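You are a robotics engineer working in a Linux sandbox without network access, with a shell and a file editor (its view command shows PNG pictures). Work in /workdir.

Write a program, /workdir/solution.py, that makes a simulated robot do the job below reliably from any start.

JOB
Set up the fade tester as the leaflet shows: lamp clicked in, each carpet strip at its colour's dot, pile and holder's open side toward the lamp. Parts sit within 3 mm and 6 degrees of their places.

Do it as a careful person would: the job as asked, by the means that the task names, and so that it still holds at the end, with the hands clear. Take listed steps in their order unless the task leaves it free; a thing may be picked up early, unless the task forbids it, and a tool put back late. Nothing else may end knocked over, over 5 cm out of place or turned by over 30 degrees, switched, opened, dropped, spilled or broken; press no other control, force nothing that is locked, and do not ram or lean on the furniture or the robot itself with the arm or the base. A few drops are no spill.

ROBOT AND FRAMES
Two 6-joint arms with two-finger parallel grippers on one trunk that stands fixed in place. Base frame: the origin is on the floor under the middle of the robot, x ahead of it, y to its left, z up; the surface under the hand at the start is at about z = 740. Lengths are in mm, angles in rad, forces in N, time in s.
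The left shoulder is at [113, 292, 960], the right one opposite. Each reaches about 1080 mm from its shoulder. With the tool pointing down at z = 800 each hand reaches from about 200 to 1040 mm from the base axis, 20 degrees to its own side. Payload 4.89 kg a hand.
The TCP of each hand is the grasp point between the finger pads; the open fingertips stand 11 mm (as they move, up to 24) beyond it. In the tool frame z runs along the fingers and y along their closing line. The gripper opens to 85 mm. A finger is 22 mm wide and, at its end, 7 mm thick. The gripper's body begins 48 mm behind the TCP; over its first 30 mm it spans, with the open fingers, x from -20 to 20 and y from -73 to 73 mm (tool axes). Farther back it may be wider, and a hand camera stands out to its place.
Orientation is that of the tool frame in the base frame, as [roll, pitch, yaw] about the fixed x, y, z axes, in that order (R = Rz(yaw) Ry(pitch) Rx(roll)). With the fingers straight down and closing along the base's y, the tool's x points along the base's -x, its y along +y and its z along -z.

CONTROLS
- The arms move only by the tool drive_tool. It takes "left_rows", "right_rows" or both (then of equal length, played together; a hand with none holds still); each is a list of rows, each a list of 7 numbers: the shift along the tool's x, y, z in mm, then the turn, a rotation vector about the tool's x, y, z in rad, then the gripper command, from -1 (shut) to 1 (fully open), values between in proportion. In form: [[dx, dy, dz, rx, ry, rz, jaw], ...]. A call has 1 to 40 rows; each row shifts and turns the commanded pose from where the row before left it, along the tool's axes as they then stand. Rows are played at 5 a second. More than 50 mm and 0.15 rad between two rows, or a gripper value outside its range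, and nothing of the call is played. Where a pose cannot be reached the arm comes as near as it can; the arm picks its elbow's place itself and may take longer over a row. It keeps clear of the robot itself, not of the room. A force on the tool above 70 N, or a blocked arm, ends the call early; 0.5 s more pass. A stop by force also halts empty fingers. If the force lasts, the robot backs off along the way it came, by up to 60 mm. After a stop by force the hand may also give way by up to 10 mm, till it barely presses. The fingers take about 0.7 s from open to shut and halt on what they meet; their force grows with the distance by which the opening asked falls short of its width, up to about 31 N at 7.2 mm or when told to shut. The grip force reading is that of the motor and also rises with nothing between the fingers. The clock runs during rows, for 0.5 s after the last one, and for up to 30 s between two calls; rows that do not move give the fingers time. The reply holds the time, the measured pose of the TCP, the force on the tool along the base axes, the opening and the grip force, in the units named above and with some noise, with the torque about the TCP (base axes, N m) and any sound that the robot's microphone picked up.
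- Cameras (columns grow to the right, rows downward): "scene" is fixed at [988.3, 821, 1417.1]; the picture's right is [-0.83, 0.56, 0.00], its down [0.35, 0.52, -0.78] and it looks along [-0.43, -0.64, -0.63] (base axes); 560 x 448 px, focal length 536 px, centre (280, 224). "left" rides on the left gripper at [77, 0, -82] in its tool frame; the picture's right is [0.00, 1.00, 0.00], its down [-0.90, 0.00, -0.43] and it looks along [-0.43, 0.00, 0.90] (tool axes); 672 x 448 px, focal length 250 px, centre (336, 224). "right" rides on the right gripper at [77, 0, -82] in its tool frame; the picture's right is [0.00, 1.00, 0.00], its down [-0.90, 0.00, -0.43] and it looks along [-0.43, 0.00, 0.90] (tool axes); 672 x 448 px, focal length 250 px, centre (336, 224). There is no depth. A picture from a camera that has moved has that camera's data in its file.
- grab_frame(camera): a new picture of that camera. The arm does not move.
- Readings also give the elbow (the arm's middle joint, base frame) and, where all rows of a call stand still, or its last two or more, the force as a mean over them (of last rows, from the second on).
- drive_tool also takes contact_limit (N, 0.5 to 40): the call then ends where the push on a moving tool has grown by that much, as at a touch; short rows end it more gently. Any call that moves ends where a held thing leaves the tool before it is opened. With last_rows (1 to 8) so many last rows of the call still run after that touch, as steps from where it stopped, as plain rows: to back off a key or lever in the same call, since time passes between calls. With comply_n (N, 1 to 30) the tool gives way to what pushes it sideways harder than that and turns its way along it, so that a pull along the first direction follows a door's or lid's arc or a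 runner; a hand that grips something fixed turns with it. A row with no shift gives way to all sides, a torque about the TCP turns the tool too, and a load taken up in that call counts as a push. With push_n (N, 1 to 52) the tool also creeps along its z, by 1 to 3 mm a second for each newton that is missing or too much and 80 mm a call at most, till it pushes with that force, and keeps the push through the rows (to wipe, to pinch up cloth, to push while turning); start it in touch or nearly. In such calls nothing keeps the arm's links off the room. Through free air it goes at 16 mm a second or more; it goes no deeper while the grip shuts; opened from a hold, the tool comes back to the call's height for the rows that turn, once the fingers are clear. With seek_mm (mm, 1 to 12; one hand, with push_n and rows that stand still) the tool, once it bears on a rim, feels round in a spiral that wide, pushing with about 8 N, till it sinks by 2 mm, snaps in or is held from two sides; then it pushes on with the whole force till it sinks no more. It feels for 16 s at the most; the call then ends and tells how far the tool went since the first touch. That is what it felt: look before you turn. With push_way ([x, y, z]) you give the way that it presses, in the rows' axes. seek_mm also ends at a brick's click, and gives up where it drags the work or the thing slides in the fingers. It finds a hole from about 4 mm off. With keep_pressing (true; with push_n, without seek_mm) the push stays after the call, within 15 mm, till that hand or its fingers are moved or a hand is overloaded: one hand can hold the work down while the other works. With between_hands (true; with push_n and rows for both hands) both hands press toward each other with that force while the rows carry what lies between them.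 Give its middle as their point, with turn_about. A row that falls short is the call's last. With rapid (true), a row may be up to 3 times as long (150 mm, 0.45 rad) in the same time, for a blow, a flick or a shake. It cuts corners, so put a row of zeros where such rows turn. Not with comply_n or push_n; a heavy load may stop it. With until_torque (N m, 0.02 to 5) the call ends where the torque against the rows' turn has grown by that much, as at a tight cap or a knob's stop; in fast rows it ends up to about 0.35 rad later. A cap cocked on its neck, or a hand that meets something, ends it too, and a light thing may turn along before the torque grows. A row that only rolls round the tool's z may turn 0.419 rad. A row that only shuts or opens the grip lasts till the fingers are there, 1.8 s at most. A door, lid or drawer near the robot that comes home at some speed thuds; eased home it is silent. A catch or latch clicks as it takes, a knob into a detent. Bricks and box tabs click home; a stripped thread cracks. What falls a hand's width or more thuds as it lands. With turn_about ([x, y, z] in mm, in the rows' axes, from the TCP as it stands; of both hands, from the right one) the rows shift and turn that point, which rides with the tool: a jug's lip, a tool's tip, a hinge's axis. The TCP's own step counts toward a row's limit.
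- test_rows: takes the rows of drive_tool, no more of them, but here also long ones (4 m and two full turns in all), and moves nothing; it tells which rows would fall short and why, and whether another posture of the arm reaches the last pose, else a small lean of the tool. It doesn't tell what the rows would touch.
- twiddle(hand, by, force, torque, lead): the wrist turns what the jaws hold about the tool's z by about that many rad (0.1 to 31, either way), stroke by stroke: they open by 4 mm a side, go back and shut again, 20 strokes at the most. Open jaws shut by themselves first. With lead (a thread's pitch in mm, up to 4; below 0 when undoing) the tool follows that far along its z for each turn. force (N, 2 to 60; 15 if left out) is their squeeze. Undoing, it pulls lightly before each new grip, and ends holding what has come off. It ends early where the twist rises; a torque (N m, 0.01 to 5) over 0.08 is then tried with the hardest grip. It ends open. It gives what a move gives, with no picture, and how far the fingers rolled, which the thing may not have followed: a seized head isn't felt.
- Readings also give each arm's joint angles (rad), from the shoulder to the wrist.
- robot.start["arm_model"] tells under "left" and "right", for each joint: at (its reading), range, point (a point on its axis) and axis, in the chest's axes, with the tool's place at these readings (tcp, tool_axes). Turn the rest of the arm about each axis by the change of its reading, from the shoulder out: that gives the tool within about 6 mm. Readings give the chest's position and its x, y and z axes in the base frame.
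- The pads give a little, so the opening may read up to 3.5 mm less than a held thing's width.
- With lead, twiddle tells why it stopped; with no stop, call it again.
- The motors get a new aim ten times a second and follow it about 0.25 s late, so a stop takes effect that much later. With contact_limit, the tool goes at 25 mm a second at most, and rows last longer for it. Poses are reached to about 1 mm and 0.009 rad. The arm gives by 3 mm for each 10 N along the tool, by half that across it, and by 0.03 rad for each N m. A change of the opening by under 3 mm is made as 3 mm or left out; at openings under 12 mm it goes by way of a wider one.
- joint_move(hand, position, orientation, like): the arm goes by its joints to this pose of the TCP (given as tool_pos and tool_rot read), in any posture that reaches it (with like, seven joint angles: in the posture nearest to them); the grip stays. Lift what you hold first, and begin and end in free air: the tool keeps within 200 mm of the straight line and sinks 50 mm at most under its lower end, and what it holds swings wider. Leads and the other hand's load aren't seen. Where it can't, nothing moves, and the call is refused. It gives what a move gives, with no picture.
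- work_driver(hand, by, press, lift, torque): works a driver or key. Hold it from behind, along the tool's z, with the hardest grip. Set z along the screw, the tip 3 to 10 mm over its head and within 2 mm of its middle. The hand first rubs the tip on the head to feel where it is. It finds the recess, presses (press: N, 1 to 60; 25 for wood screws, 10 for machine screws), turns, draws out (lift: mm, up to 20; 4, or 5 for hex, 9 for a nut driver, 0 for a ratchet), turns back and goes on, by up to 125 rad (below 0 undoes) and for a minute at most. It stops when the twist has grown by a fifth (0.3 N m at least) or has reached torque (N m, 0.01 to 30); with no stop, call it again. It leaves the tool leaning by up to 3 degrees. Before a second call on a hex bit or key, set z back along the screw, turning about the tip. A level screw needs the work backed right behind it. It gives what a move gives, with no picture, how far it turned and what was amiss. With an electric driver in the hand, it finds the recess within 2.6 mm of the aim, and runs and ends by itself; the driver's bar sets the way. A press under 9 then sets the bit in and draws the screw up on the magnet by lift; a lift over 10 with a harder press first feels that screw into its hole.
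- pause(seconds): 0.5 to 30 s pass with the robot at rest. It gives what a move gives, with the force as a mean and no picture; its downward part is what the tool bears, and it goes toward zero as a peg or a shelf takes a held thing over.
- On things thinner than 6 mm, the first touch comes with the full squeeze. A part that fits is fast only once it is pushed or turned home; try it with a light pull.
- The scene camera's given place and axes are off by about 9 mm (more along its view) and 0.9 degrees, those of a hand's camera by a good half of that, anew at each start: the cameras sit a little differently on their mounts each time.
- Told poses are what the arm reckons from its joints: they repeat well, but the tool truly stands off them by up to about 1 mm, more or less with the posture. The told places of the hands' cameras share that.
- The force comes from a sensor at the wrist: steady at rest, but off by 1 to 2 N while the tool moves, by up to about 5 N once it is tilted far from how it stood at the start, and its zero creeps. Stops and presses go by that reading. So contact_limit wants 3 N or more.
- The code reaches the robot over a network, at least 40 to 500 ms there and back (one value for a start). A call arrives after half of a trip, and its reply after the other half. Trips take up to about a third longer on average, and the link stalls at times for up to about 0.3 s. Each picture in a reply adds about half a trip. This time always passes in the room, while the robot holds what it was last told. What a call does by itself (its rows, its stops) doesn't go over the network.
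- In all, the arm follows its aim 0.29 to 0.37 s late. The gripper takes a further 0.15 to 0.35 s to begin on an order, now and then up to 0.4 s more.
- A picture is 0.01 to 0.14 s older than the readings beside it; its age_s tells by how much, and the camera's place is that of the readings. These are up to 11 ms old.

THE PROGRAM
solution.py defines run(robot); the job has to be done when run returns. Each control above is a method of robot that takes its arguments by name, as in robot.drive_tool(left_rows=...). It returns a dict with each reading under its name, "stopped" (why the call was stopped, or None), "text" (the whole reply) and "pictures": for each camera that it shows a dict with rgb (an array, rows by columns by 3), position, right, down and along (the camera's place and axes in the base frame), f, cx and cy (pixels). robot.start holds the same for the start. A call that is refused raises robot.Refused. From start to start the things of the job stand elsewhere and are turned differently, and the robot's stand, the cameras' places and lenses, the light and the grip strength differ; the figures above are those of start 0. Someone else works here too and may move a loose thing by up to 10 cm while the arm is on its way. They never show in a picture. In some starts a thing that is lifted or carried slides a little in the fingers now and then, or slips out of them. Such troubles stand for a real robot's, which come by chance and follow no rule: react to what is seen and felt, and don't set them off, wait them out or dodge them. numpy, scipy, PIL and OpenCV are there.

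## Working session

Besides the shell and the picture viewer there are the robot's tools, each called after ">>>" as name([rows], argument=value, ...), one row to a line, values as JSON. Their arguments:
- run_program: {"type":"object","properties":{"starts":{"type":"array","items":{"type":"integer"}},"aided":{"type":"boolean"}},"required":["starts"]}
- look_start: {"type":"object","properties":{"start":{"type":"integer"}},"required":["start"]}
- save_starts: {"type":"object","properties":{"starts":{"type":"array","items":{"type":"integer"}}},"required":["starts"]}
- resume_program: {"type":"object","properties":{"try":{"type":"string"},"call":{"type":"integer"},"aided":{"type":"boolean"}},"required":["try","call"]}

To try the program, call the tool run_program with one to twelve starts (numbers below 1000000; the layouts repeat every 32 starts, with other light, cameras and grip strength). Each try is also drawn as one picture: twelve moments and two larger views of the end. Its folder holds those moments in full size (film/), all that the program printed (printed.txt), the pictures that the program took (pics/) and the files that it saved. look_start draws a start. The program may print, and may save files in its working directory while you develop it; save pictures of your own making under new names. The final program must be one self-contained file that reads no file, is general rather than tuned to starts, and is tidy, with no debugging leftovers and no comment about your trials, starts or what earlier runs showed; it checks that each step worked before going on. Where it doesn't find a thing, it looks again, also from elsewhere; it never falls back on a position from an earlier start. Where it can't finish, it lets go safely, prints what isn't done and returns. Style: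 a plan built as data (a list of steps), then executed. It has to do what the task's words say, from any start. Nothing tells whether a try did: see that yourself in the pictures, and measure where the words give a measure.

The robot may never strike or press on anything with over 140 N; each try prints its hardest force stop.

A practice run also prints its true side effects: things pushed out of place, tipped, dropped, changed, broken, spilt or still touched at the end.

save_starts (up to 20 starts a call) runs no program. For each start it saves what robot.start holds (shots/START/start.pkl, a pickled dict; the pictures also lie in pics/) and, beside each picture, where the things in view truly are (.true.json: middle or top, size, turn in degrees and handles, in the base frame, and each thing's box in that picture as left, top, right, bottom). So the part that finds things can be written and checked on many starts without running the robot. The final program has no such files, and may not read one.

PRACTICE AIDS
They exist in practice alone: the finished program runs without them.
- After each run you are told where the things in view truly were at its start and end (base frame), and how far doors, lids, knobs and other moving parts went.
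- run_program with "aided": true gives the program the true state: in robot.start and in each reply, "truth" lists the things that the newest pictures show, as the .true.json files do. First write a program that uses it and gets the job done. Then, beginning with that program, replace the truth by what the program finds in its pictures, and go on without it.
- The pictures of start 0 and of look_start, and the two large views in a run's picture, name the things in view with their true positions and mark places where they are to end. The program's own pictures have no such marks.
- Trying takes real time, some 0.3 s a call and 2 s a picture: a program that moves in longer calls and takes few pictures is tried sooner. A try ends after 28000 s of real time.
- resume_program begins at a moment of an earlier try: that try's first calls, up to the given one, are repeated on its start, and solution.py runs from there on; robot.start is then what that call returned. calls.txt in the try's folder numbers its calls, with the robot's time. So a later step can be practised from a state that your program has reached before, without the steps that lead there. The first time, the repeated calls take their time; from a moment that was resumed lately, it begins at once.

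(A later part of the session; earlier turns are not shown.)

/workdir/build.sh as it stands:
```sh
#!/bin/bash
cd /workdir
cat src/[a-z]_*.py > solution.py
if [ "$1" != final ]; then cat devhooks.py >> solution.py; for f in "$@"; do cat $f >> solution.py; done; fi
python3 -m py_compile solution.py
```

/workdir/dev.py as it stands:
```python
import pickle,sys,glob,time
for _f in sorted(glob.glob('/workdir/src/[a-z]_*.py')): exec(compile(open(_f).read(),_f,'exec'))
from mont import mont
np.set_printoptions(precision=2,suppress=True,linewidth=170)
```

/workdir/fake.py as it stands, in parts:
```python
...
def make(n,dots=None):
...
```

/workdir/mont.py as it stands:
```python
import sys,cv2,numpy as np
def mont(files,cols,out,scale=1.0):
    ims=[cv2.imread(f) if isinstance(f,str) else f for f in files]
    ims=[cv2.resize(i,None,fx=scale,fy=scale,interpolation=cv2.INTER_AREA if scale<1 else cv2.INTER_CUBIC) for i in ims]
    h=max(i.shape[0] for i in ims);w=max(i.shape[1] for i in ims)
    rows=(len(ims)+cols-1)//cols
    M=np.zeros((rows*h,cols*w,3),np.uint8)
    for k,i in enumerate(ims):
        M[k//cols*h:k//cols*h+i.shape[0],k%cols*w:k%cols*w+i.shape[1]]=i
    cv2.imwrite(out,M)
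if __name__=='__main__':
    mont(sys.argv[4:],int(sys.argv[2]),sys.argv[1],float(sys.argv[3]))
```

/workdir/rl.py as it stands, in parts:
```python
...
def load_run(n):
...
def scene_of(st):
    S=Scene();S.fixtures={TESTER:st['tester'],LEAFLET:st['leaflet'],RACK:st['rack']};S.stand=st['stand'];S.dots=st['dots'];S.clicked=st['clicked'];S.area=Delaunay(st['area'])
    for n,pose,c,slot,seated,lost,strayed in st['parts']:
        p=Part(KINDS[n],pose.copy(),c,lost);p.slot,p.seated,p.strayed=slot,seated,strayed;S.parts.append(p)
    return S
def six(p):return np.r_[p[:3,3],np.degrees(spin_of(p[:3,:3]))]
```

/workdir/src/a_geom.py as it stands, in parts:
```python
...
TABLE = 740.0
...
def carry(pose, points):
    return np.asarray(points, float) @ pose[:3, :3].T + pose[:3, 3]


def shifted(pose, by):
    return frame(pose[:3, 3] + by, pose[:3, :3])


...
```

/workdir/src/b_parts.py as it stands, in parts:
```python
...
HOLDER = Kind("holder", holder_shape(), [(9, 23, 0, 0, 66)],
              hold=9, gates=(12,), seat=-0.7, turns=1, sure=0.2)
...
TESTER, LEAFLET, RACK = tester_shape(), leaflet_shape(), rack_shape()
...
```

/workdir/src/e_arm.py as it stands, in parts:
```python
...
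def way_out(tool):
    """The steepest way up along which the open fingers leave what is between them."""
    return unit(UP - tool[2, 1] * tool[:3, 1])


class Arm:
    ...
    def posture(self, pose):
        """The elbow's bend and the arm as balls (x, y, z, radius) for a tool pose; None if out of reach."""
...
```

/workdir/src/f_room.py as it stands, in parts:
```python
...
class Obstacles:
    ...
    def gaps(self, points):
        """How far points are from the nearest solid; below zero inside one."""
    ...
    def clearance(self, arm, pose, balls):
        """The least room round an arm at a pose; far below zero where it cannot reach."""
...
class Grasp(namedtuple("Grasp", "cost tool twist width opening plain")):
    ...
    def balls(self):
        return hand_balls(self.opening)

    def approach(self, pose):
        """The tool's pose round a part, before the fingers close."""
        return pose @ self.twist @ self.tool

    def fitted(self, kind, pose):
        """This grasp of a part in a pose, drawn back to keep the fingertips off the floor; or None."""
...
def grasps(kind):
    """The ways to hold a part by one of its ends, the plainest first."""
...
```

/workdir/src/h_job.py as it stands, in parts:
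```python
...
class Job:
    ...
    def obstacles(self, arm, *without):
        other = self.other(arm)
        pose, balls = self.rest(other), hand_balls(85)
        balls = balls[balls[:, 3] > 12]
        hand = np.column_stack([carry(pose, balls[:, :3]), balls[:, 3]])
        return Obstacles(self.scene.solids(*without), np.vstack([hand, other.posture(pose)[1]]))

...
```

```bash
cd /workdir; cat devhooks.py x_drop.py ed.py t26.py fake.py t17.py; cat mc1.txt mc2.txt | cut -c1-200 | grep FAIL
```

```text
# ================================================================ dev hooks
import pickle as _pk, time as _tm, traceback as _tb, functools as _ft, sys as _sys
_LOG=open('log.txt','w');_REC=[];_VIEWS=[];_JOB=[None];_CUR={'t':0,'n':0}
np.set_printoptions(precision=2,suppress=True,linewidth=200)
_LIM=dict(troubles=14,same=3,t=1700)
class _Abort(Exception):pass
def _log(*a): print('%6.1f'%_CUR['t'],*a,file=_LOG,flush=True)
def _six(p): return np.r_[p[:3,3],np.degrees(spin_of(p[:3,:3]))]
def _state(j):
    s=j.scene
    return dict(mounts={k:v.copy() for k,v in j.mounts.items()},tester=s.fixtures.get(TESTER),leaflet=s.fixtures.get(LEAFLET),rack=s.fixtures.get(RACK),stand=s.stand,dots=s.dots,clicked=s.clicked,
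        area=None if s.area is None else s.area.points.copy(),bias={h:a.bias for h,a in j.arms.items()},working=j.working and j.working.hand,
        parts=[(p.kind.name,p.pose.copy(),p.colour,p.slot,p.seated,p.lost,p.strayed) for p in s.parts],
        held={h:(s.parts.index(a.held),a.grip.copy(),a.grasp.width) for h,a in j.arms.items() if a.held})
_look=Job.look
def _look2(self,arm):
    v=_look(self,arm);v.index=len(_REC);_CUR['n']+=1
    _VIEWS.append(v if len(_VIEWS)<16 else None);_REC.append(dict(told=v.told,hand=arm.hand,tool=arm.pose.copy(),gap=arm.gap,by=_sys._getframe(1).f_code.co_name,state=_state(self),t=_CUR['t'],call=_CUR['n']));_log('look',v.index,arm.hand,_REC[-1]['by'],'call',_CUR['n'])
    return v
Job.look=_look2
_tr=Job.take_reply
def _tr2(self,reply):
    _tr(self,reply);_CUR['t']=reply['time'];_CUR['n']+=1
    if reply['time']>_LIM['t']:raise _Abort('time')
    if reply['stopped'] and 'as was asked' not in reply['stopped']:_log('   STOPPED',reply['stopped'])
    for l in reply['text'].splitlines():
        if not l.startswith(('time','left','right','chest','stopped')):_log('   TEXT',l)
Job.take_reply=_tr2
_feel=Arm.feel
def _feel2(self,way,limit,*a,**k):
    r=_feel(self,way,limit,*a,**k);j=_JOB[0]
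    h=(inverse(j.scene.tester)@self.pose@self.grip)[:3,3] if self.held else self.pose[:3,3]
    _log('   feel',np.round(way,1),limit,'touch' if r else 'free',h,'F',self.force,'gap',self.gap);return r
Arm.feel=_feel2
_ref=refine
def refine(views,shape,pose,spread,blockers=(),about=None,*a_,**k):
    r=_ref(views,shape,pose,spread,blockers,about,*a_,**k);f=_sys._getframe(1)
    while f.f_code.co_name in ('fit_part','fit_and_judge','<listcomp>'):f=f.f_back
    by=f.f_code.co_name
    if len(views)==1 and hasattr(views[0],'index') and (by in Job.__dict__ or by in Scene.__dict__):
        a=pose if about is None else about;e=evidence(views,shape,r,blockers)
        _log('   fit',by,'d',_six(inverse(a)@r@inverse(pose)@a),'at',r[:3,3],'ev %.2f %d'%e)
        _REC[views[0].index].setdefault('fits',[]).append((by,views[0].edges(shape,r,blockers)[2]))
    return r
_sh=Job.sight_held
def _sh2(self,arm,view):
    g=arm.grip.copy();_sh(self,arm,view);p=arm.held;top=frame(carry(g,p.kind.height*UP))
    _log('   held d',_six(inverse(top)@arm.grip@inverse(g)@top),'ev %.2f %d'%evidence([view],p.kind.shape,p.pose,self.scene.blockers(p)))
    _REC[view.index].setdefault('fits',[]).append(('held',view.edges(p.kind.shape,p.pose,self.scene.blockers(p))[2]))
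Job.sight_held=_sh2
def _d(x):
    if isinstance(x,(Kind,Part)):return x.name
    if isinstance(x,Arm):return x.hand
    if isinstance(x,Grasp):return 'grasp(w%.0f c%.1f tilt%.0f)'%(x.width,x.cost,math.degrees(math.acos(np.clip(-x.tool[2,2],-1,1))))
    if isinstance(x,Place):return 'place(%s %s %s)'%('T' if x.fixture is TESTER else 'R' if x.fixture else '-',x.pose[:3,3],x.slot)
    if isinstance(x,Step):return describe(x)
    if isinstance(x,np.ndarray):return x[:3,3] if x.shape==(4,4) else x
    return '..' if isinstance(x,list) else x
def _wrap(name):
    f=getattr(Job,name)
    @_ft.wraps(f)
    def g(self,*a,**k):
        _log(name,*map(_d,a))
        try:return f(self,*a,**k)
        except (Trouble,Stuck) as e:
            _log('TROUBLE in',name,e)
            if not getattr(e,'seen',0):
                e.seen=1;_CUR['troubles']=_CUR.get('troubles',0)+1;k=str(e);_CUR[k]=_CUR.get(k,0)+1
                if _CUR['troubles']>_LIM['troubles'] or ('slipped' not in k and _CUR[k]>=_LIM['same']):raise _Abort(k)
            raise
    setattr(Job,name,g)
for _n in 'fit take put look_round find_lost look_about click inspect withdraw'.split():_wrap(_n)
_lose=Part.lose
def _lose2(self):_log('   LOST',self.name,self.middle,'by',_sys._getframe(1).f_code.co_name);_lose(self)
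Part.lose=_lose2
def _after(name):
    f=getattr(Scene,name)
    def g(self,*a,**k):
        was=self.lost;t=_tm.process_time();r=f(self,*a,**k);_log(name,r,'cpu %.1f'%(_tm.process_time()-t))
        for p in was or self.parts:_log('     ',p.name,'LOST' if p.lost else '',p.middle,'up',p.pose[2,:3],'yaw %.0f'%math.degrees(yaw_of(p.pose)),'seated' if p.seated else '','ev %.2f %d'%evidence(a[0],p.kind.shape,p.pose,self.blockers(p)))
        return r
    setattr(Scene,name,g)
_after('take_stock');_after('search')
_init=Job.__init__
def _init2(self,robot):_JOB[0]=self;_init(self,robot)
Job.__init__=_init2
_run=run
def run(robot):
    t0=_tm.process_time()
    try:_run(robot)
    except Exception:_tb.print_exc(file=_LOG);print('EXC',_tb.format_exc()[-300:])
    for r,v in zip(_REC,_VIEWS):
        if v:r['told']=v.told
    j=_JOB[0];_log('END cpu',_tm.process_time()-t0,'pics',len(_REC),'calls',_CUR.get('n'))
    _pk.dump(dict(rec=_REC,end=_state(j),start={k:v for k,v in robot.start.items() if k!='pictures'}),open('rec.pkl','wb'))


# ---- dev: forced drops
import random as _rnd
_DROP=dict(p={'lamp tube':1,'amber sleeve':1,'clear sleeve':1,'lamp lid':1,'holder':2,'strip':2,'hood':2},seed=0)
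_LIM.update(troubles=40,same=4,t=3200)
_mv=Arm.move
def _mv2(self,*wps,**k):
    by=_sys._getframe(1).f_code.co_name;p=self.held
    if 'rs' not in _DROP:_DROP['rs']=_rnd.Random(_DROP['seed']+int(self.robot.start['left_tool_pos'][0]*10))
    if p and by=='travel' and not getattr(p,'dropped',0) and not p.strayed and _DROP['p'].get(p.kind.name,0)>0:
        _DROP['p'][p.kind.name]-=1;p.dropped=1
        poses=[]
        for a,b in zip((self.aim,*wps),wps):poses+=self.line(a,b,45.)
        n=_DROP['rs'].randrange(max(1,len(poses)-1));some=(poses+poses[-1:]*4)[:n+4]
        if n>36:self.play(some[:n-20]);some=some[n-20:];n=20
        steps=[inverse(a)@b for a,b in zip([self.aim]+some,some)]
        rows=[[*map(float,s[:3,3]),*map(float,spin_of(s[:3,:3])),self.jaw if i<n else min(1.,(self.gap+14)/42.7-1)] for i,s in enumerate(steps)]
        reply=self.robot.drive_tool(**{self.hand+'_rows':rows});self.jaw=rows[-1][-1];self.on_reply(reply);self.aim=self.pose.copy()
        _log('   FORCED DROP',p.name,p.middle);self.held=None;p.lose()
        raise Trouble(f"the {p.name} slipped out of the fingers")
    return _mv(self,*wps,**k)
Arm.move=_mv2
def sub(f,a,b,n=1):
    f='/workdir/src/'+[x for x in __import__('os').listdir('/workdir/src') if x.startswith(f)][0] if len(f)==1 else f
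    s=open(f).read();assert a in s,(f,a);open(f,'w').write(s.replace(a,b,n))
def cut(f,a,b,new):
    f='/workdir/src/'+[x for x in __import__('os').listdir('/workdir/src') if x.startswith(f)][0] if len(f)==1 else f
    s=open(f).read();i=s.index(a);j=s.index(b,i) if b else len(s);open(f,'w').write(s[:i]+new+s[j:])
# Monte Carlo: planner coverage for dropped parts
from fake import *
import dev,io,contextlib,fake
dev.TRIES=5
def dense(kind):
    P=[]
    for hx,hy,r,b,t in kind.solids:
        s=Shape(5)
        for z in np.linspace(b,t,2+int((t-b)//7)):
            s.circle(r,z) if r else s.loop(rectangle(hx,hy),z).add(np.array([(*c,z) for c in rectangle(hx,hy)]),UP)
        P.append(s.points)
    return np.vstack(P)
def settle(S,p,xy,rs,z0):
    kind=p.kind;P=dense(kind)-kind.centre;sol=[s for s in S.solids(p) if np.linalg.norm(s[0][:2,3]-xy)<170+max(s[1:4])] or S.solids(p)[:1];O=Obstacles(sol)
    def drop(R,xy,z):
        Q=P@R.T+(*xy,0)
        g=lambda z:min(O.gaps(Q+z*UP).min(),Q[:,2].min()+z-TABLE)
        while g(z)<0:z+=3
        for _ in range(25):
            d=g(z)
            if d<0.15:break
            z-=max(d,.15)
        return z
    R=Rotation.from_rotvec(rs.randn(3)*0.8).as_matrix();z=drop(R,xy,z0)
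    for i in range(150):
        s=0.3*(1-i/155)**1.5;R2=spin(rs.randn(3)*s*(1,1,.3))@R;xy2=xy+rs.randn(2)*s*14;z2=drop(R2,xy2,z+1)
        if z2<z-0.3*np.linalg.norm(xy2-xy):R,xy,z=R2,xy2,z2
    k=np.abs(R[2]).argmax()
    if abs(R[2,k])>0.985 or (kind.round and abs(R[2,2])<.15 and kind is not LID):
        up=np.eye(3)[k]*np.sign(R[2,k]) if not(kind.round and k<2) else unit(R[2]*(1,1,0));a=R@up;ax=cross(a,UP);R2=spin(ax)@R;z2=drop(R2,xy,z+5)
        if z2<z+.5:R,z=R2,z2
    return frame((*xy,z),R)@frame(-kind.centre)
res=[];rs=np.random.RandomState(int(sys.argv[1]))
for it in range(int(sys.argv[2])):
    n=rs.randint(24);j=make(n);j.out=[];S=j.scene;k=rs.randint(16)
    for st in PLAN[:k]:
        sl=j.slot(st);p=min([p for p in S.parts if p.kind is st.kind and not p.seated and p.colour in(None,st.colour)],key=lambda p:apart(p.pose,S.tester));p.pose=S.where(S.seat(st.kind,sl));p.seated,p.slot=True,sl
    st=PLAN[k];p=min([p for p in S.parts if p.kind is st.kind and not p.seated and p.colour in(None,st.colour)],key=lambda p:apart(p.pose,S.tester))
    u=rs.rand()**2;xy=p.pose[:2,3]*(1-u)+u*S.where(S.seat(st.kind,j.slot(st)))[:2,3]+rs.randn(2)*25
    p.pose=settle(S,p,xy,rs,1020);p.strayed=True
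    if p.kind.lowest(p.pose)>850:continue
    keep=[q for q in S.parts if q.kind is p.kind and q is not p and not q.seated and p.kind is not STRIP]
    pose0=p.pose.copy();t=time.time();f=io.StringIO();ok=True
    with contextlib.redirect_stdout(f):
        try:j.carry_out(PLAN[:k+1+len(keep)])
        except Stuck as e:ok=False
    rel=carry(inverse(S.tester),carry(pose0,p.kind.centre))
    print('ok  ' if ok else 'FAIL',n,k,'%-12s'%p.kind.name,'up',pose0[2,:3].round(2),'low %.0f r %.0f'%(p.kind.lowest(pose0)-TABLE+0,np.hypot(*rel[:2])),'room %.0f'%Obstacles(S.solids(p)).gaps(carry(pose0,p.kind.hull)).min(),'%.0fs'%(time.time()-t),' '.join(o for o in j.out)[:70],f.getvalue().split('\n')[0].split(':')[-1][:40],flush=True)
    res.append((ok,n,k,S.parts.index(p),pose0));pickle.dump(res,open(f'mc_{sys.argv[1]}.pkl','wb'))
from dev import *
L=pickle.load(open('/workdir/layouts.pkl','rb'));LEAF=pickle.load(open('/workdir/leaf.pkl','rb'))
K={'strip holder':HOLDER,'black hood':HOOD,'amber filter sleeve':AMBER,'clear filter sleeve':CLEAR,'lamp lid':LID,'lamp tube':LAMP}
class Fake:
    class Refused(Exception):pass
    def __init__(s,n):
        s.start=pickle.load(open(f'/workdir/shots/{n}/start.pkl','rb'));s.r={k:v for k,v in s.start.items() if k.startswith(('left','right'))};s.rows=0
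        s.p={h:frame(s.r[h+'_tool_pos'],Rotation.from_euler('xyz',s.r[h+'_tool_rot']).as_matrix()) for h in HANDS}
    def drive_tool(s,left_rows=None,right_rows=None,**k):
        h='left' if left_rows else 'right'
        for r in left_rows or right_rows:
            assert np.linalg.norm(r[:3])<=50 and np.linalg.norm(r[3:6])<=.15,r
            s.p[h]=s.p[h]@nudge(r[:6]);s.rows+=1
        s.r.update({h+'_tool_pos':s.p[h][:3,3].copy(),h+'_tool_rot':Rotation.from_matrix(s.p[h][:3,:3]).as_euler('xyz'),'stopped':None,'text':''})
        a=s.job.arms[h];s.r[h+'_finger_gap']=a.grasp.width if a.held else 42.7*(r[6]+1)
        return s.r
def make(n,dots=None):
    rb=Fake(n);j=rb.job=Job(rb);S=j.scene;_,x,y,yaw=L[n][0];S.fixtures[TESTER]=standing(x,y+4,np.radians(yaw),DECK)
    for t in L[n][1]:
        k=K.get(t['name'],STRIP);S.parts.append(Part(k,standing(*t['centre'][:2],math.radians(t['yaw']+90),TABLE+k.foot),t['name'].split()[0] if k is STRIP else None))
        if k is LAMP:S.stand=standing(*t['centre'][:2])
    st=[p for p in S.parts if p.kind is STRIP];S.fixtures[RACK]=standing(*np.mean([p.pose[:2,3] for p in st],0),yaw_of(st[0].pose))
    a=np.radians(-135-yaw);S.fixtures[LEAFLET]=LEAF.get(n,standing(x,y,a)@frame((70,200,0))@turned(x=LEAFLET_SLOPE))
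    while n not in LEAF and min(Obstacles(leaflet_solids(S.fixtures[LEAFLET])).gaps(carry(p.pose,p.kind.hull)).min() for p in S.parts)<20:S.fixtures[LEAFLET]=shifted(S.fixtures[LEAFLET],10*heading(a+np.pi/2))
    S.area=Delaunay([p.middle[:2] for p in S.parts]+[(x,y)]);S.dots=dots or list(np.random.RandomState(n).permutation(list(HUES)))
    for a in j.arms.values():a.move(j.rest(a))
    j.working=j.arms['right'];return j
def tilt(g):return round(math.degrees(math.acos(np.clip(-g.tool[2,2],-1,1))))
def take(self,arm,part,grasp):
    self.use(arm);arm.grasp=grasp;arm.open_to(grasp.opening);tool=grasp.approach(part.pose)
    self.travel(arm,shifted(tool,45*way_out(tool)));arm.move(tool);arm.held,arm.grip=part,inverse(grasp.tool);arm.move(shifted(arm.aim,30*UP))
    self.out.append(f"{part.kind.name[:4]}:{arm.hand[0]}{tilt(grasp) or ''}{'n' if not part.kind.round and grasp.width<20 else ''}{'X' if grasp.twist[0,0]<1 else ''}{'t' if grasp.opening-grasp.width<15 else ''}")
def put(self,arm,place):
    part=arm.held;T=self.scene.where(place);self.travel(arm,shifted(T,(place.gates[0]+28)*UP)@inverse(arm.grip));arm.move(T@inverse(arm.grip));arm.let_go()
    part.seated,part.slot=place.fixture is TESTER,place.slot
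    if not part.seated:self.out[-1]+='>STAGE'
Job.take,Job.put=take,put
def _insp(self,_):self.look=lambda a:0;self.out.append('views%d'%len(self.look_about(self.scene.tester[:3,3])));self.inspected=True
Job.inspect=_insp
from fake import *
TRIES_=3
import dev;dev.TRIES=3
for n in (map(int,sys.argv[1:]) if sys.argv[1:] else L):
    j=make(n);j.out=[];t=time.time()
    try:j.carry_out(PLAN);j.withdraw()
    except Stuck as e:j.out.append('STUCK '+str(e))
    print(n,'%.0fs rows %d'%(time.time()-t,j.robot.rows),' '.join(j.out),flush=True)
FAIL 23 6 holder       up [0.99 0.06 0.12] low 0 r 242 room 0 1s hold:l  there is no way to take the holder.
FAIL 7 11 strip        up [ 0.92 -0.39  0.01] low 0 r 134 room 0 1s   there is no way to take the yellow stri
FAIL 11 11 strip        up [ 0.61 -0.   -0.79] low 44 r 59 room 0 1s   there is no way to take the yellow stri
FAIL 1 7 holder       up [-1. -0. -0.] low 0 r 305 room 35 1s   there is no way to take the holder.
FAIL 21 8 strip        up [0.   0.95 0.33] low 28 r 104 room 0 2s   there is no way to take the red strip.
FAIL 12 7 holder       up [-0.  1. -0.] low 0 r 344 room 85 1s   there is no way to take the holder.
FAIL 0 8 strip        up [-0.81  0.56  0.17] low 0 r 131 room 1 1s   there is no way to take the red strip.
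FAIL 21 14 hood         up [ 1. -0.  0.] low 44 r 81 room 0 1s hood:r  there is no way to take the hood.
FAIL 13 6 holder       up [ 0. -1. -0.] low 0 r 300 room 93 2s hold:l  there is no way to take the holder.
FAIL 17 6 holder       up [ 0.56  0.41 -0.72] low -0 r 119 room -1 2s hold:l  there is no way to take the holder.
FAIL 19 9 strip        up [ 0. -1.  0.] low 44 r 41 room 0 1s   there is no way to take the blue strip.
FAIL 22 10 strip        up [ 0. -1. -0.] low 8 r 254 room 0 1s   there is no way to take the green strip
FAIL 6 11 strip        up [ 0.78  0.62 -0.03] low 7 r 154 room -0 0s   there is no way to take the yellow stri
FAIL 19 8 strip        up [ 0.04 -0.99  0.14] low 0 r 112 room 0 1s   there is no way to take the red strip.
FAIL 23 5 holder       up [-0.25  0.97 -0.  ] low -0 r 157 room 2 4s hold:l hold:l10>STAGE hold:l  there is no way to take the holder.
FAIL 19 11 strip        up [ 0.61 -0.8   0.  ] low 0 r 191 room 2 0s   there is no way to take the yellow stri
FAIL 23 11 strip        up [0.35 0.94 0.  ] low 44 r 81 room -1 2s   there is no way to take the yellow stri
FAIL 23 12 hood         up [ 1. -0. -0.] low 0 r 139 room 11 1s hood:l hood:l hood:l  there is no way to take the hood.
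FAIL 10 10 strip        up [-0.45  0.89  0.  ] low 0 r 143 room 1 1s   there is no way to take the green strip
FAIL 0 10 strip        up [-0. -1.  0.] low 44 r 40 room 0 2s   there is no way to take the green strip
FAIL 3 13 hood         up [ 0.42 -0.    0.91] low 0 r 131 room 2 3s hood:r hood:r  there is no way to take the hood.
FAIL 9 12 hood         up [-1. -0.  0.] low 0 r 133 room 5 1s hood:r hood:r hood:r  there is no way to take the hood.
FAIL 3 15 hood         up [-1. -0. -0.] low 44 r 63 room 0 1s   there is no way to take the hood.
```

```bash
cd /workdir; ./build.sh && echo built
```

```text
built
```

>>> run_program(starts=[12,2,5,11])

```text
start 12: the program ran to its end; ended at 408 s after 191 calls; force stops 0; side effects: none; picture: runs/015_start12/film.png
truly, at the start (base frame, mm): strip holder middle [782.0, 286.0, 773.0], turned -35.0 degrees; red fade strip middle [774.0, 179.0, 795.0], turned -138.0 degrees; black hood middle [507.0, 87.0, 754.0], turned -105.0 degrees; strip holder middle [860.0, 245.0, 773.0], turned -87.0 degrees; blue fade strip middle [696.0, 264.0, 795.0], turned -138.0 degrees; black hood middle [369.0, -72.0, 754.0], turned -92.0 degrees; strip holder middle [903.0, 131.0, 773.0], turned -131.0 degrees; green fade strip middle [814.0, 136.0, 795.0], turned -138.0 degrees; black hood middle [668.0, -191.0, 754.0], turned -118.0 degrees; strip holder middle [1040.0, -48.0, 773.0], turned -34.0 degrees; yellow fade strip middle [735.0, 221.0, 795.0], turned -138.0 degrees; black hood middle [592.0, -268.0, 754.0], turned 58.0 degrees; amber filter sleeve middle [628.0, -117.0, 795.0], turned -158.0 degrees; clear filter sleeve middle [487.0, -113.0, 802.0], turned -89.0 degrees; lamp lid middle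 [421.0, -16.0, 756.0], turned 172.0 degrees; lamp tube middle [556.0, -66.0, 800.0], turned -137.0 degrees
truly, at the end (base frame, mm): strip holder middle [768.0, 4.0, 816.0], turned -90.0 degrees; red fade strip middle [774.0, 179.0, 795.0], turned -138.0 degrees; black hood middle [507.0, 87.0, 754.0], turned -105.0 degrees; strip holder middle [639.0, 3.0, 816.0], turned 90.0 degrees; blue fade strip middle [696.0, 264.0, 795.0], turned -138.0 degrees; black hood middle [369.0, -72.0, 754.0], turned -92.0 degrees; strip holder middle [703.0, 67.0, 816.0], turned 0.0 degrees; green fade strip middle [814.0, 136.0, 795.0], turned -138.0 degrees; black hood middle [668.0, -191.0, 754.0], turned -118.0 degrees; strip holder middle [1040.0, -48.0, 773.0], turned -34.0 degrees; yellow fade strip middle [735.0, 221.0, 795.0], turned -138.0 degrees; black hood middle [592.0, -268.0, 754.0], turned 58.0 degrees; amber filter sleeve middle [704.0, 3.0, 848.0], turned -159.0 degrees; clear filter sleeve middle [704.0, 4.0, 845.0], turned -89.0 degrees; lamp lid middle [704.0, 3.0, 914.0], turned 149.0 degrees; lamp tube middle [704.0, 4.0, 846.0], turned -137.0 degrees
At the holder at the yellow dot: there is no way to take the holder.
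At the holder at the yellow dot: there is no way to take the holder.
EXC  "solution.py", line 1999, in g
    if _CUR['troubles']>_LIM['troubles'] or ('slipped' not in k and _CUR[k]>=_LIM['same']):raise _Abort(k)
                                                                                           ^^^^^^^^^^^^^^^
<run_path>._Abort: there is no way to take the holder

start 2: the program ran to its end; ended at 884 s after 377 calls; force stops 0; side effects: none; picture: runs/015_start2/film.png
truly, at the start (base frame, mm): strip holder middle [849.0, 11.0, 773.0], turned 3.0 degrees; red fade strip middle [820.0, -211.0, 795.0], turned 170.0 degrees; black hood middle [620.0, -31.0, 754.0], turned 174.0 degrees; strip holder middle [927.0, -66.0, 773.0], turned 11.0 degrees; blue fade strip middle [840.0, -97.0, 795.0], turned 170.0 degrees; black hood middle [436.0, -310.0, 754.0], turned 133.0 degrees; strip holder middle [926.0, -195.0, 773.0], turned 156.0 degrees; green fade strip middle [810.0, -268.0, 795.0], turned 170.0 degrees; black hood middle [347.0, -57.0, 754.0], turned 44.0 degrees; strip holder middle [993.0, -333.0, 773.0], turned 56.0 degrees; yellow fade strip middle [830.0, -154.0, 795.0], turned 170.0 degrees; black hood middle [370.0, -243.0, 754.0], turned -36.0 degrees; amber filter sleeve middle [462.0, -132.0, 795.0], turned -152.0 degrees; clear filter sleeve middle [334.0, -395.0, 802.0], turned 111.0 degrees; lamp lid middle [492.0, -11.0, 756.0], turned 23.0 degrees; lamp tube middle [384.0, -142.0, 800.0], turned -159.0 degrees
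truly, at the end (base frame, mm): strip holder middle [646.0, -239.0, 816.0], turned -135.0 degrees; red fade strip middle [646.0, -240.0, 846.0], turned -135.0 degrees; black hood middle [555.0, -241.0, 882.0], turned -45.0 degrees; strip holder middle [555.0, -240.0, 816.0], turned 135.0 degrees; blue fade strip middle [646.0, -149.0, 846.0], turned -45.0 degrees; black hood middle [646.0, -148.0, 882.0], turned 135.0 degrees; strip holder middle [646.0, -149.0, 816.0], turned -45.0 degrees; green fade strip middle [555.0, -150.0, 846.0], turned 45.0 degrees; black hood middle [554.0, -149.0, 882.0], turned 45.0 degrees; strip holder middle [554.0, -150.0, 816.0], turned 45.0 degrees; yellow fade strip middle [555.0, -241.0, 846.0], turned 135.0 degrees; black hood middle [647.0, -240.0, 882.0], turned -134.0 degrees; amber filter sleeve middle [600.0, -195.0, 848.0], turned -166.0 degrees; clear filter sleeve middle [600.0, -194.0, 845.0], turned 133.0 degrees; lamp lid middle [601.0, -194.0, 914.0], turned 1.0 degrees; lamp tube middle [600.0, -195.0, 846.0], turned 179.0 degrees
At the holder at the blue dot: the holder slipped out of the fingers.
The fade tester is set up.

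start 5: the program ran to its end; ended at 687 s after 342 calls; force stops 0; side effects: none; picture: runs/015_start5/film.png
truly, at the start (base frame, mm): strip holder middle [780.0, 363.0, 773.0], turned 62.0 degrees; red fade strip middle [774.0, 177.0, 795.0], turned -141.0 degrees; black hood middle [388.0, -98.0, 754.0], turned 17.0 degrees; strip holder middle [796.0, 286.0, 773.0], turned -82.0 degrees; blue fade strip middle [702.0, 268.0, 795.0], turned -141.0 degrees; black hood middle [598.0, -223.0, 754.0], turned 99.0 degrees; strip holder middle [904.0, 200.0, 773.0], turned 115.0 degrees; green fade strip middle [810.0, 131.0, 795.0], turned -141.0 degrees; black hood middle [576.0, 172.0, 754.0], turned -106.0 degrees; strip holder middle [1004.0, 180.0, 773.0], turned 72.0 degrees; yellow fade strip middle [738.0, 222.0, 795.0], turned -141.0 degrees; black hood middle [350.0, -36.0, 754.0], turned -27.0 degrees; amber filter sleeve middle [566.0, -77.0, 795.0], turned -98.0 degrees; clear filter sleeve middle [635.0, -146.0, 802.0], turned 40.0 degrees; lamp lid middle [428.0, 45.0, 756.0], turned -120.0 degrees; lamp tube middle [479.0, -39.0, 800.0], turned -110.0 degrees
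truly, at the end (base frame, mm): strip holder middle [668.0, 103.0, 816.0], turned -1.0 degrees; red fade strip middle [733.0, 39.0, 846.0], turned -89.0 degrees; black hood middle [667.0, 103.0, 882.0], turned -1.0 degrees; strip holder middle [669.0, -25.0, 816.0], turned -180.0 degrees; blue fade strip middle [668.0, 103.0, 846.0], turned -1.0 degrees; black hood middle [605.0, 39.0, 882.0], turned 90.0 degrees; strip holder middle [733.0, 39.0, 816.0], turned -90.0 degrees; green fade strip middle [605.0, 40.0, 846.0], turned 90.0 degrees; black hood middle [733.0, 39.0, 882.0], turned -90.0 degrees; strip holder middle [605.0, 39.0, 816.0], turned 90.0 degrees; yellow fade strip middle [669.0, -26.0, 846.0], turned -180.0 degrees; black hood middle [669.0, -25.0, 882.0], turned 0.0 degrees; amber filter sleeve middle [668.0, 40.0, 848.0], turned -76.0 degrees; clear filter sleeve middle [669.0, 39.0, 845.0], turned 40.0 degrees; lamp lid middle [669.0, 39.0, 914.0], turned -143.0 degrees; lamp tube middle [668.0, 39.0, 846.0], turned -109.0 degrees
The fade tester is set up.

start 11: the program ran to its end; ended at 805 s after 360 calls; force stops 0; side effects: none; picture: runs/015_start11/film.png
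truly, at the start (base frame, mm): strip holder middle [690.0, -31.0, 773.0], turned 93.0 degrees; red fade strip middle [776.0, -273.0, 795.0], turned 167.0 degrees; black hood middle [419.0, -263.0, 754.0], turned 19.0 degrees; strip holder middle [939.0, -69.0, 773.0], turned -151.0 degrees; blue fade strip middle [803.0, -160.0, 795.0], turned 167.0 degrees; black hood middle [599.0, -39.0, 754.0], turned -135.0 degrees; strip holder middle [908.0, -143.0, 773.0], turned -159.0 degrees; green fade strip middle [763.0, -329.0, 795.0], turned 167.0 degrees; black hood middle [352.0, -263.0, 754.0], turned 94.0 degrees; strip holder middle [917.0, -279.0, 773.0], turned 55.0 degrees; yellow fade strip middle [790.0, -216.0, 795.0], turned 167.0 degrees; black hood middle [508.0, -334.0, 754.0], turned -21.0 degrees; amber filter sleeve middle [447.0, -212.0, 795.0], turned -152.0 degrees; clear filter sleeve middle [345.0, -98.0, 802.0], turned 180.0 degrees; lamp lid middle [405.0, -14.0, 756.0], turned 154.0 degrees; lamp tube middle [447.0, -123.0, 800.0], turned -176.0 degrees
truly, at the end (base frame, mm): strip holder middle [645.0, -241.0, 816.0], turned -135.0 degrees; red fade strip middle [646.0, -241.0, 846.0], turned -135.0 degrees; black hood middle [646.0, -241.0, 882.0], turned 45.0 degrees; strip holder middle [555.0, -240.0, 816.0], turned 135.0 degrees; blue fade strip middle [645.0, -148.0, 846.0], turned -45.0 degrees; black hood middle [645.0, -148.0, 882.0], turned -45.0 degrees; strip holder middle [555.0, -149.0, 816.0], turned 45.0 degrees; green fade strip middle [555.0, -150.0, 846.0], turned 46.0 degrees; black hood middle [556.0, -150.0, 882.0], turned 46.0 degrees; strip holder middle [645.0, -149.0, 816.0], turned -45.0 degrees; yellow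 fade strip middle [555.0, -240.0, 846.0], turned 135.0 degrees; black hood middle [555.0, -240.0, 882.0], turned -45.0 degrees; amber filter sleeve middle [599.0, -194.0, 848.0], turned -153.0 degrees; clear filter sleeve middle [600.0, -195.0, 845.0], turned 158.0 degrees; lamp lid middle [601.0, -195.0, 914.0], turned 109.0 degrees; lamp tube middle [600.0, -195.0, 846.0], turned 161.0 degrees
At the hood at the red dot: the hood is not as it was.
The fade tester is set up.
```

```bash
cd /workdir; cat rl.py; grep -n "take_stock" -A18 runs/015_start12/log.txt | cut -c1-160; tail -20 runs/015_start12/log.txt | cut -c1-200
```

```text
from dev import *
import json
def load_run(n):
    run=glob.glob(f'/workdir/runs/{int(n):03d}_*')[0] if str(n).isdigit() else '/workdir/runs/%03d_start%s'%(int(n.split('/')[0]),n.split('/')[1])
    D=pickle.load(open(run+'/rec.pkl','rb'));R=D['rec']
    F=[f for f in sorted(glob.glob(run+'/pics/*.png'),key=lambda f:int(f.split('/')[-1].split('_')[0])) if '/000_' not in f];F=F[len(F)-len(R):]
    M=D['end']['mounts']
    def view(i):
        p=json.load(open(F[i][:-3]+'json'));p['rgb']=cv2.imread(F[i])[...,::-1]
        v=View(R[i]['hand'],p,M,R[i]['tool'],R[i]['gap']);v.rgb=p['rgb'];v.index=i
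        if 'told' in R[i]:v.told=R[i]['told']
        return v
    return D,R,view
def dimfit(views,mk,p0,spread,pose_of,reaches=(3,2,1.5,1.2,1.0),blockers=()):
    "mk(p)->Shape, pose_of(p)->pose; p dict"
    keys=list(p0);x=np.array([p0[k] for k in keys],float);x0=x.copy();sp=np.array([spread.get(k,1.) for k in keys]);D=lambda x:dict(zip(keys,x))
    for reach in reaches:
        J=[];m=[];w=[]
        sh=mk(D(x));pose=pose_of(D(x));alts=[(mk(D(x+1e-7*s)),pose_of(D(x+1e-7*s))) for s in np.diag(sp)]
        for v in views:
            eye=carry(inverse(pose),v.camera[:3,3]);P,T=sh.edges(eye);keep=v.shows(carry(pose,P),blockers)
            if keep.sum()<8:continue
            px=v.project(P[keep],pose);n=unit(v.project((P+T)[keep],pose)-px)[:,::-1]*(1,-1);way,tr=v.nearest_edges(px,n,reach)
            J.append(np.array([1e7*((v.project(s.edges(carry(inverse(q),v.camera[:3,3]))[0][keep],q)-px)*n).sum(1) for s,q in alts]).T);m.append(way);w.append(tr)
        J=np.vstack(J);m=np.concatenate(m);tr=np.concatenate(w);st=np.zeros(len(x))
        for _ in range(5):
            w=tr/(1+((m-J@st)/(0.4*reach))**2)**2;st=np.linalg.solve(J.T@(J*w[:,None])+np.eye(len(x)),J.T@(w*m)-(x-x0)/sp)
        x=x+st*sp
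    return {k:round(float(v),3) for k,v in D(x).items()}
def zoom(v,shape,pose,size=450,blockers=(),draw=True):
    px=v.edges(shape,pose,blockers)[2]
    if not len(px):return np.zeros((size,size,3),np.uint8)
    c=(px.min(0)+px.max(0))/2;h=max(np.ptp(px,axis=0).max()/2+12,30);sc=size/2/h
    M=np.array([[sc,0,size/2-sc*c[0]],[0,sc,size/2-sc*c[1]]]);im=cv2.warpAffine(v.rgb[...,::-1].copy(),M,(size,size),flags=cv2.INTER_CUBIC);im=(255*(im/255.)**0.7).astype(np.uint8)
    for p in (px@M[:,:2].T+M[:,2]) if draw else []: cv2.circle(im,(int(p[0]*8),int(p[1]*8)),6,(0,255,0),-1,cv2.LINE_AA,3)
    cv2.putText(im,str(v.index),(4,14),0,.5,(0,255,255),1);return im
KINDS={k.name:k for k in (LAMP,AMBER,CLEAR,LID,HOLDER,STRIP,HOOD)}
def scene_of(st):
    S=Scene();S.fixtures={TESTER:st['tester'],LEAFLET:st['leaflet'],RACK:st['rack']};S.stand=st['stand'];S.dots=st['dots'];S.clicked=st['clicked'];S.area=Delaunay(st['area'])
    for n,pose,c,slot,seated,lost,strayed in st['parts']:
        p=Part(KINDS[n],pose.copy(),c,lost);p.slot,p.seated,p.strayed=slot,seated,strayed;S.parts.append(p)
    return S
def six(p):return np.r_[p[:3,3],np.degrees(spin_of(p[:3,:3]))]
18:  69.8 take_stock True cpu 13.9
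19-  69.8       green strip  [815.54 136.76 795.17] up [ 0. -0.  1.] yaw -48  ev 0.45 2657
20-  69.8       red strip  [776.29 179.56 795.04] up [ 0. -0.  1.] yaw -48  ev 0.45 2469
21-  69.8       yellow strip  [737.25 222.55 794.89] up [ 0. -0.  1.] yaw -47  ev 0.48 1712
22-  69.8       blue strip  [697.95 265.19 795.26] up [ 0. -0.  1.] yaw -47  ev 0.43 1181
23-  69.8       lamp tube  [558.01 -64.75 800.36] up [ 0. -0.  1.] yaw 0  ev 0.38 1878
24-  69.8       amber sleeve  [ 629.73 -115.91  794.81] up [-0.  0.  1.] yaw 0  ev 0.44 1994
25-  69.8       clear sleeve  [ 488.6  -112.32  802.15] up [-0.  0.  1.] yaw -0  ev 0.34 1420
26-  69.8       lamp lid  [422.82 -15.21 755.59] up [-0. -0.  1.] yaw -0  ev 0.46 1552
27-  69.8       holder  [784.04 287.22 772.  ] up [ 0. -0.  1.] yaw 55  ev 0.34 1923
28-  69.8       hood  [370.35 -70.7  754.43] up [ 0. -0.  1.] yaw -2  ev 0.49 819
29-  69.8       holder  [862.26 245.65 772.22] up [ 0. -0.  1.] yaw 3  ev 0.33 2640
30-  69.8       hood  [508.49  88.13 754.56] up [ 0. -0.  1.] yaw 165  ev 0.48 1485
31-  69.8       holder  [905.14 131.59 772.23] up [0. 0. 1.] yaw -41  ev 0.33 3152
32-  69.8       hood  [ 593.31 -267.19  754.99] up [-0. -0.  1.] yaw 148  ev 0.47 978
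33-  69.8       holder  [1042.25  -47.58  772.58] up [ 0. -0.  1.] yaw 56  ev 0.31 1401
34-  69.8       hood  [ 669.32 -190.1   754.75] up [-0. -0.  1.] yaw 153  ev 0.49 1409
35-  69.8 fit the lamp tube
36-  69.8 take right lamp tube grasp(w15 c0.0 tilt0)
    raise Trouble(f"there is no way to take the {parts[0].name}")
<run_path>.Trouble: there is no way to take the holder

During handling of the above exception, another exception occurred:

Traceback (most recent call last):
  File "solution.py", line 2020, in run
    try:_run(robot)
        ~~~~^^^^^^^
  File "solution.py", line 1923, in run
    job.carry_out(PLAN)
    ~~~~~~~~~~~~~^^^^^^
  File "solution.py", line 1896, in carry_out
    getattr(self, step.action)(step)
    ~~~~~~~~~~~~~~~~~~~~~~~~~~^^^^^^
  File "solution.py", line 1999, in g
    if _CUR['troubles']>_LIM['troubles'] or ('slipped' not in k and _CUR[k]>=_LIM['same']):raise _Abort(k)
                                                                                           ^^^^^^^^^^^^^^^
<run_path>._Abort: there is no way to take the holder
 408.1 END cpu 26.530286462 pics 42 calls 191
```

View /workdir/runs/015_start12/film.png

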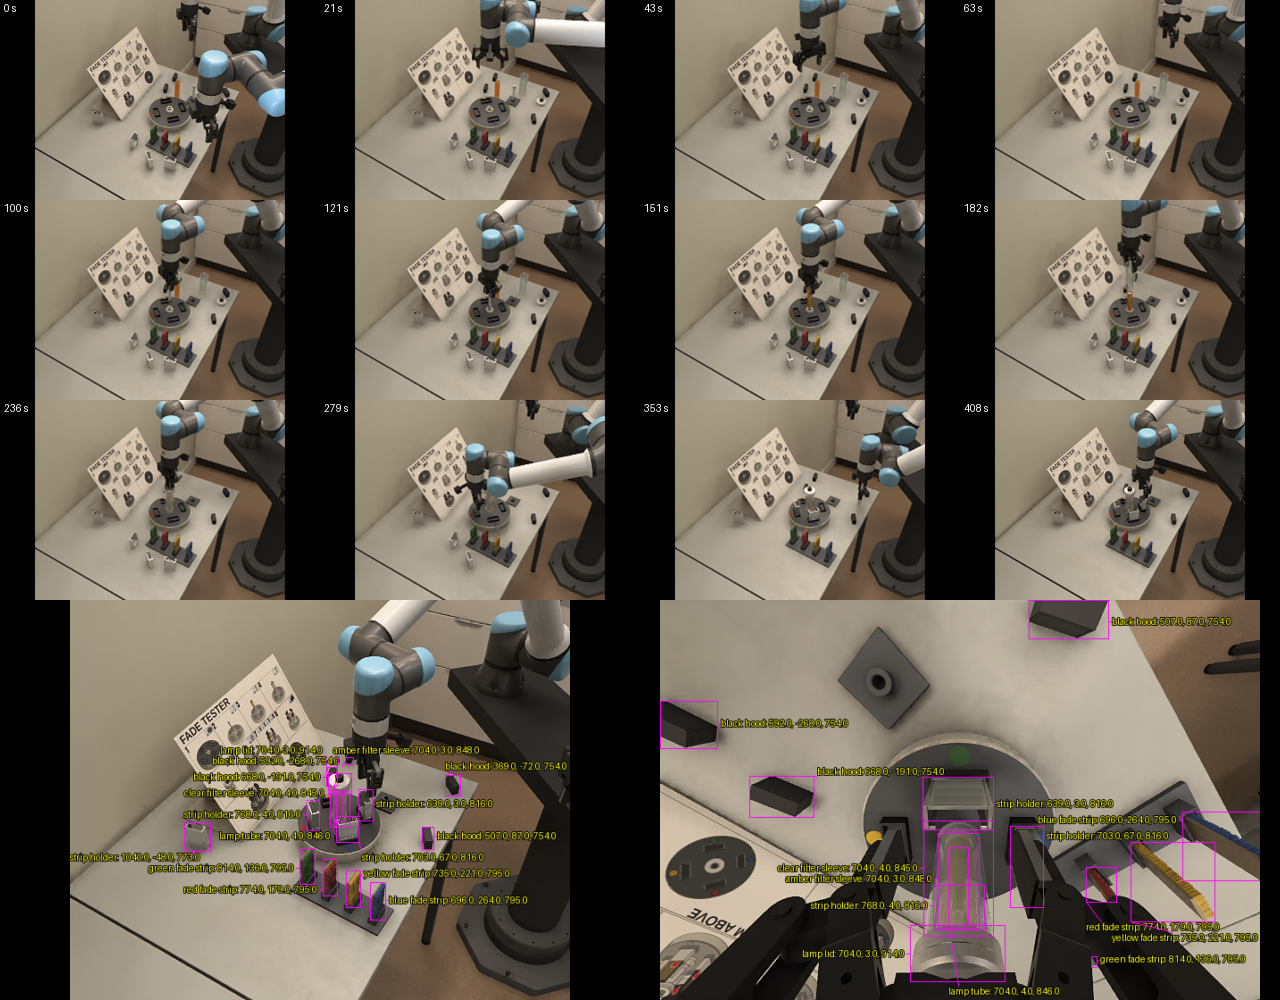

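```bash
cd /workdir; cat dev.py; cat > t27.py <<'E'
from rl import *
import fake
D,R,view=load_run('15/12');S=scene_of(D['end'])
j=fake.make(12);j.scene=S
p=[p for p in S.parts if p.kind is HOLDER and not p.seated][0]
print(six(S.fixtures[LEAFLET]),carry(S.fixtures[LEAFLET],[(-209,0,0),(209,0,0),(-209,306,0),(209,306,0)]))
for arm in j.arms.values():
  O=j.obstacles(arm,p);print(arm.hand,arm.base,arm.tool_length,arm.upper,arm.fore,arm.wrist,arm.offset)
  out=[]
  for g in grasps(HOLDER):
    f=g.fitted(HOLDER,p.pose)
    if not f:continue
    t=f.approach(p.pose);c=[O.clearance(arm,shifted(t,r*way_out(t)),f.balls) for r in (0,20,45)]
    if min(c)>-40:
        po=arm.posture(t);pts=np.vstack([carry(t,f.balls[:,:3]),po[1][:,:3]]);rad=np.r_[f.balls[:,3],po[1][:,3]];gp=np.minimum(O.gaps(pts),pts[:,2]-TABLE+2)-rad;k=gp.argmin()
        out.append((min(c),g.cost,g.width,g.opening,np.round(t[:3,2],2),np.round(t[:3,0],2),np.round(c),k,len(f.balls),pts[k].round(),round(po[0],2)))
  for o in sorted(out,key=lambda o:-o[0])[:14]:print(*o)
E
python3 t27.py
```

```text
import pickle,sys,glob,time
for _f in sorted(glob.glob('/workdir/src/[a-z]_*.py')): exec(compile(open(_f).read(),_f,'exec'))
from mont import mont
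np.set_printoptions(precision=2,suppress=True,linewidth=170)
[ 792.73 -179.78  743.89   29.23  -67.69 -118.01] [[ 934.62  -26.32  742.78]
 [ 650.84 -333.23  744.99]
 [1049.45 -130.6  1006.56]
 [ 765.67 -437.5  1008.77]]
left [ 59.9 419.9 960. ] 242.08067000000003 425.02733455032325 392.00643668004267 99.95998000000006 -133.96218000000002
-3.307140447113021 17.5 18 29 [ 0.64 -0.43 -0.64] [ 0.53 -0.36  0.77] [-3.  3. 12.] 60 58 [792.  90. 876.] 0.34
-3.307140447113042 17.0 18 29 [ 0.64 -0.43 -0.64] [-0.53  0.36 -0.77] [-3.  3. 12.] 60 58 [792.  90. 876.] 0.34
-3.3349624048889837 20.0 18 30 [ 0.62 -0.33 -0.71] [-0.62  0.33 -0.71] [-3. -2.  6.] 25 58 [982. -52. 827.] 0.24
-3.3349624048889837 20.5 18 30 [ 0.62 -0.33 -0.71] [ 0.62 -0.33  0.71] [-3. -2.  6.] 50 58 [982. -52. 827.] 0.24
-3.9525974373143526 21.0 18 30 [ 0.68 -0.36 -0.64] [-0.57  0.3  -0.77] [-4. -2.  7.] 25 58 [980. -51. 824.] 0.36
-4.954330247925327 14.0 18 38 [ 0.64 -0.43 -0.64] [-0.53  0.36 -0.77] [-5. -1. 10.] 25 58 [976. -49. 824.] 0.34
-4.954330247925441 14.5 18 38 [ 0.64 -0.43 -0.64] [ 0.53 -0.36  0.77] [-5. -1. 10.] 50 58 [976. -49. 824.] 0.34
-7.856300783243 17.0 18 39 [ 0.62 -0.33 -0.71] [-0.62  0.33 -0.71] [-8. -6.  4.] 25 58 [979. -56. 827.] 0.24
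-7.856300783243114 17.5 18 39 [ 0.62 -0.33 -0.71] [ 0.62 -0.33  0.71] [-8. -6.  4.] 50 58 [979. -56. 827.] 0.24
-8.487480566851104 18.0 18 39 [ 0.68 -0.36 -0.64] [-0.57  0.3  -0.77] [-8. -6.  5.] 25 58 [977. -55. 824.] 0.36
-11.352125623498353 18.0 18 39 [ 0.59 -0.49 -0.64] [-0.5   0.41 -0.77] [-11.   3.  14.] 60 58 [801. 104. 878.] 0.3
-11.352125623498353 18.5 18 39 [ 0.59 -0.49 -0.64] [ 0.5  -0.41  0.77] [-11.   3.  14.] 60 58 [801. 104. 878.] 0.3
-11.352125623498353 21.0 18 30 [ 0.59 -0.49 -0.64] [-0.5   0.41 -0.77] [-11.   6.  16.] 60 58 [801. 104. 878.] 0.3
-11.352125623498353 21.5 18 30 [ 0.59 -0.49 -0.64] [ 0.5  -0.41  0.77] [-11.   6.  16.] 60 58 [801. 104. 878.] 0.3
right [  59.9 -420.1  960. ] 242.02928000000003 424.9894332631577 392.0196315380264 100.05843000000003 133.9782
```

```bash
cd /workdir; for f in runs/0{07,08,09,11,12,13,15}*/log.txt; do [ -f $f ] && { echo == $f; grep -n -B4 -A3 "left the tool" $f | cut -c1-170 | grep -v "fit " ; }; done | head -120
```

```text
== runs/007_start0/log.txt
== runs/008_start0/log.txt
101- 253.7 look 31 left take
103- 257.0    feel [ -0.  -0. -23.] 5 free [817.4 330.1 809.9] F [ 0.6  0.  -0.3] gap 65.5
104- 261.3 put left 2 [-64.05   0.     0.  ]
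105: 262.7    STOPPED stopped in row 4 (left hand): the held thing left the tool; the commanded pose is now the measured one
106: 262.7 TROUBLE in put stopped in row 4 (left hand): the held thing left the tool; the commanded pose is now the measured one
108-Traceback (most recent call last):
109-  File "solution.py", line 1239, in run
110-    try:_run(robot)
--
128-    arm.move(*[pose for before, pose in zip([arm.aim] + way, way) if not np.allclose(before, pose)] or [goal])
129-    ~~~~~~~~^^^^^^^^^^^^^^^^^^^^^^^^^^^^^^^^^^^^^^^^^^^^^^^^^^^^^^^^^^^^^^^^^^^^^^^^^^^^^^^^^^^^^^^^^^^^^^^^^^
130-  File "solution.py", line 704, in move
131-    raise Trouble(stopped)
132:<run_path>.Trouble: stopped in row 4 (left hand): the held thing left the tool; the commanded pose is now the measured one
133- 262.7 END cpu 6.210869744 pics 32 calls 111
== runs/009_start0/log.txt
115- 280.2 look 34 left take
117- 284.6    feel [ -0.  -0. -23.] 5 free [754.8 365.8 809. ] F [ 0.7 -0.1  0.5] gap 65.5
118- 288.6 put left 0 [64.05  0.    0.  ]
119: 291.3    STOPPED stopped in row 9 (left hand): the held thing left the tool; the commanded pose is now the measured one
120- 291.3    TEXT heard: thud
121: 291.3 TROUBLE in put stopped in row 9 (left hand): the held thing left the tool; the commanded pose is now the measured one
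123- 293.8 look 35 left _fit1
125- 293.8 take left holder grasp(w46 c0.0)
== runs/011_start0/log.txt
== runs/012_start0/log.txt
208- 440.4    feel [  0.   0. -36.] 5 free [755.7 365.7 809.6] F [ 0.8 -0.2  0. ] gap 65.5
209- 444.2 put left place(T [-64.05   0.    -0.7 ] 2)
210: 446.9    STOPPED stopped in row 9 (left hand): the held thing left the tool; the commanded pose is now the measured one
211- 446.9    TEXT heard: thud
212- 446.9    LOST holder [708.72 293.32 930.62] by play
213- 446.9 TROUBLE in put the holder slipped out of the fingers
== runs/012_start1/log.txt
== runs/012_start7/log.txt
92- 205.3 take right lamp lid grasp(w20 c0.0 tilt0)
93- 208.7 look 27 right take call 108
95- 213.7    feel [ -0.   0. -36.] 5 free [786.   -63.67 785.9 ] F [ 0.1 -0.2  0.2] gap 40.0
96: 217.4    STOPPED stopped in row 5 (right hand): the held thing left the tool; the commanded pose is now the measured one
97- 217.4    LOST lamp lid [785.54 -63.85 786.25] by play
98- 217.4 TROUBLE in take the lamp lid slipped out of the fingers
== runs/013_start3/log.txt
== runs/013_start4/log.txt
== runs/015_start11/log.txt
== runs/015_start12/log.txt
== runs/015_start2/log.txt
135- 338.3    feel [  0.  -0. -36.] 5 free [ 927.91 -193.05  808.84] F [ 0.3 -0.2  0.1] gap 66.5
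136- 343.4 put right place(T [64.05  0.   -0.7 ] 0)
137: 345.2    STOPPED stopped in row 5 (right hand): the held thing left the tool; the commanded pose is now the measured one
138- 345.2    LOST holder [ 921.84 -193.15  856.97] by play
139- 345.2 TROUBLE in put the holder slipped out of the fingers
== runs/015_start5/log.txt
```

```bash
cd /workdir; for f in runs/0{12,15}*/log.txt; do echo == $f; grep "held d" $f | awk '{gsub(/[\[\]]/," "); if (($4*$4+$5*$5+$6*$6)>2.5 || $7*$7+$8*$8>2) print}' | cut -c1-120; done
```

```text
== runs/012_start0/log.txt
== runs/012_start1/log.txt
== runs/012_start7/log.txt
== runs/015_start11/log.txt
== runs/015_start12/log.txt
== runs/015_start2/log.txt
 649.7    held d   0.59  0.13  3.12 -0.12  0.17 -0.3   ev 0.43 179
 839.8    held d  -1.09  0.14  3.95  0.01  0.04 -0.21  ev 0.36 138
== runs/015_start5/log.txt
 399.8    held d  -0.86 -0.41  3.96  0.04  0.18 -0.14  ev 0.39 180
 555.0    held d  -0.41 -0.1   4.47  0.02 -0.28 -0.01  ev 0.46 138
 650.8    held d  -0.62 -0.14  4.34  0.04 -0.31 -0.12  ev 0.48 138
```

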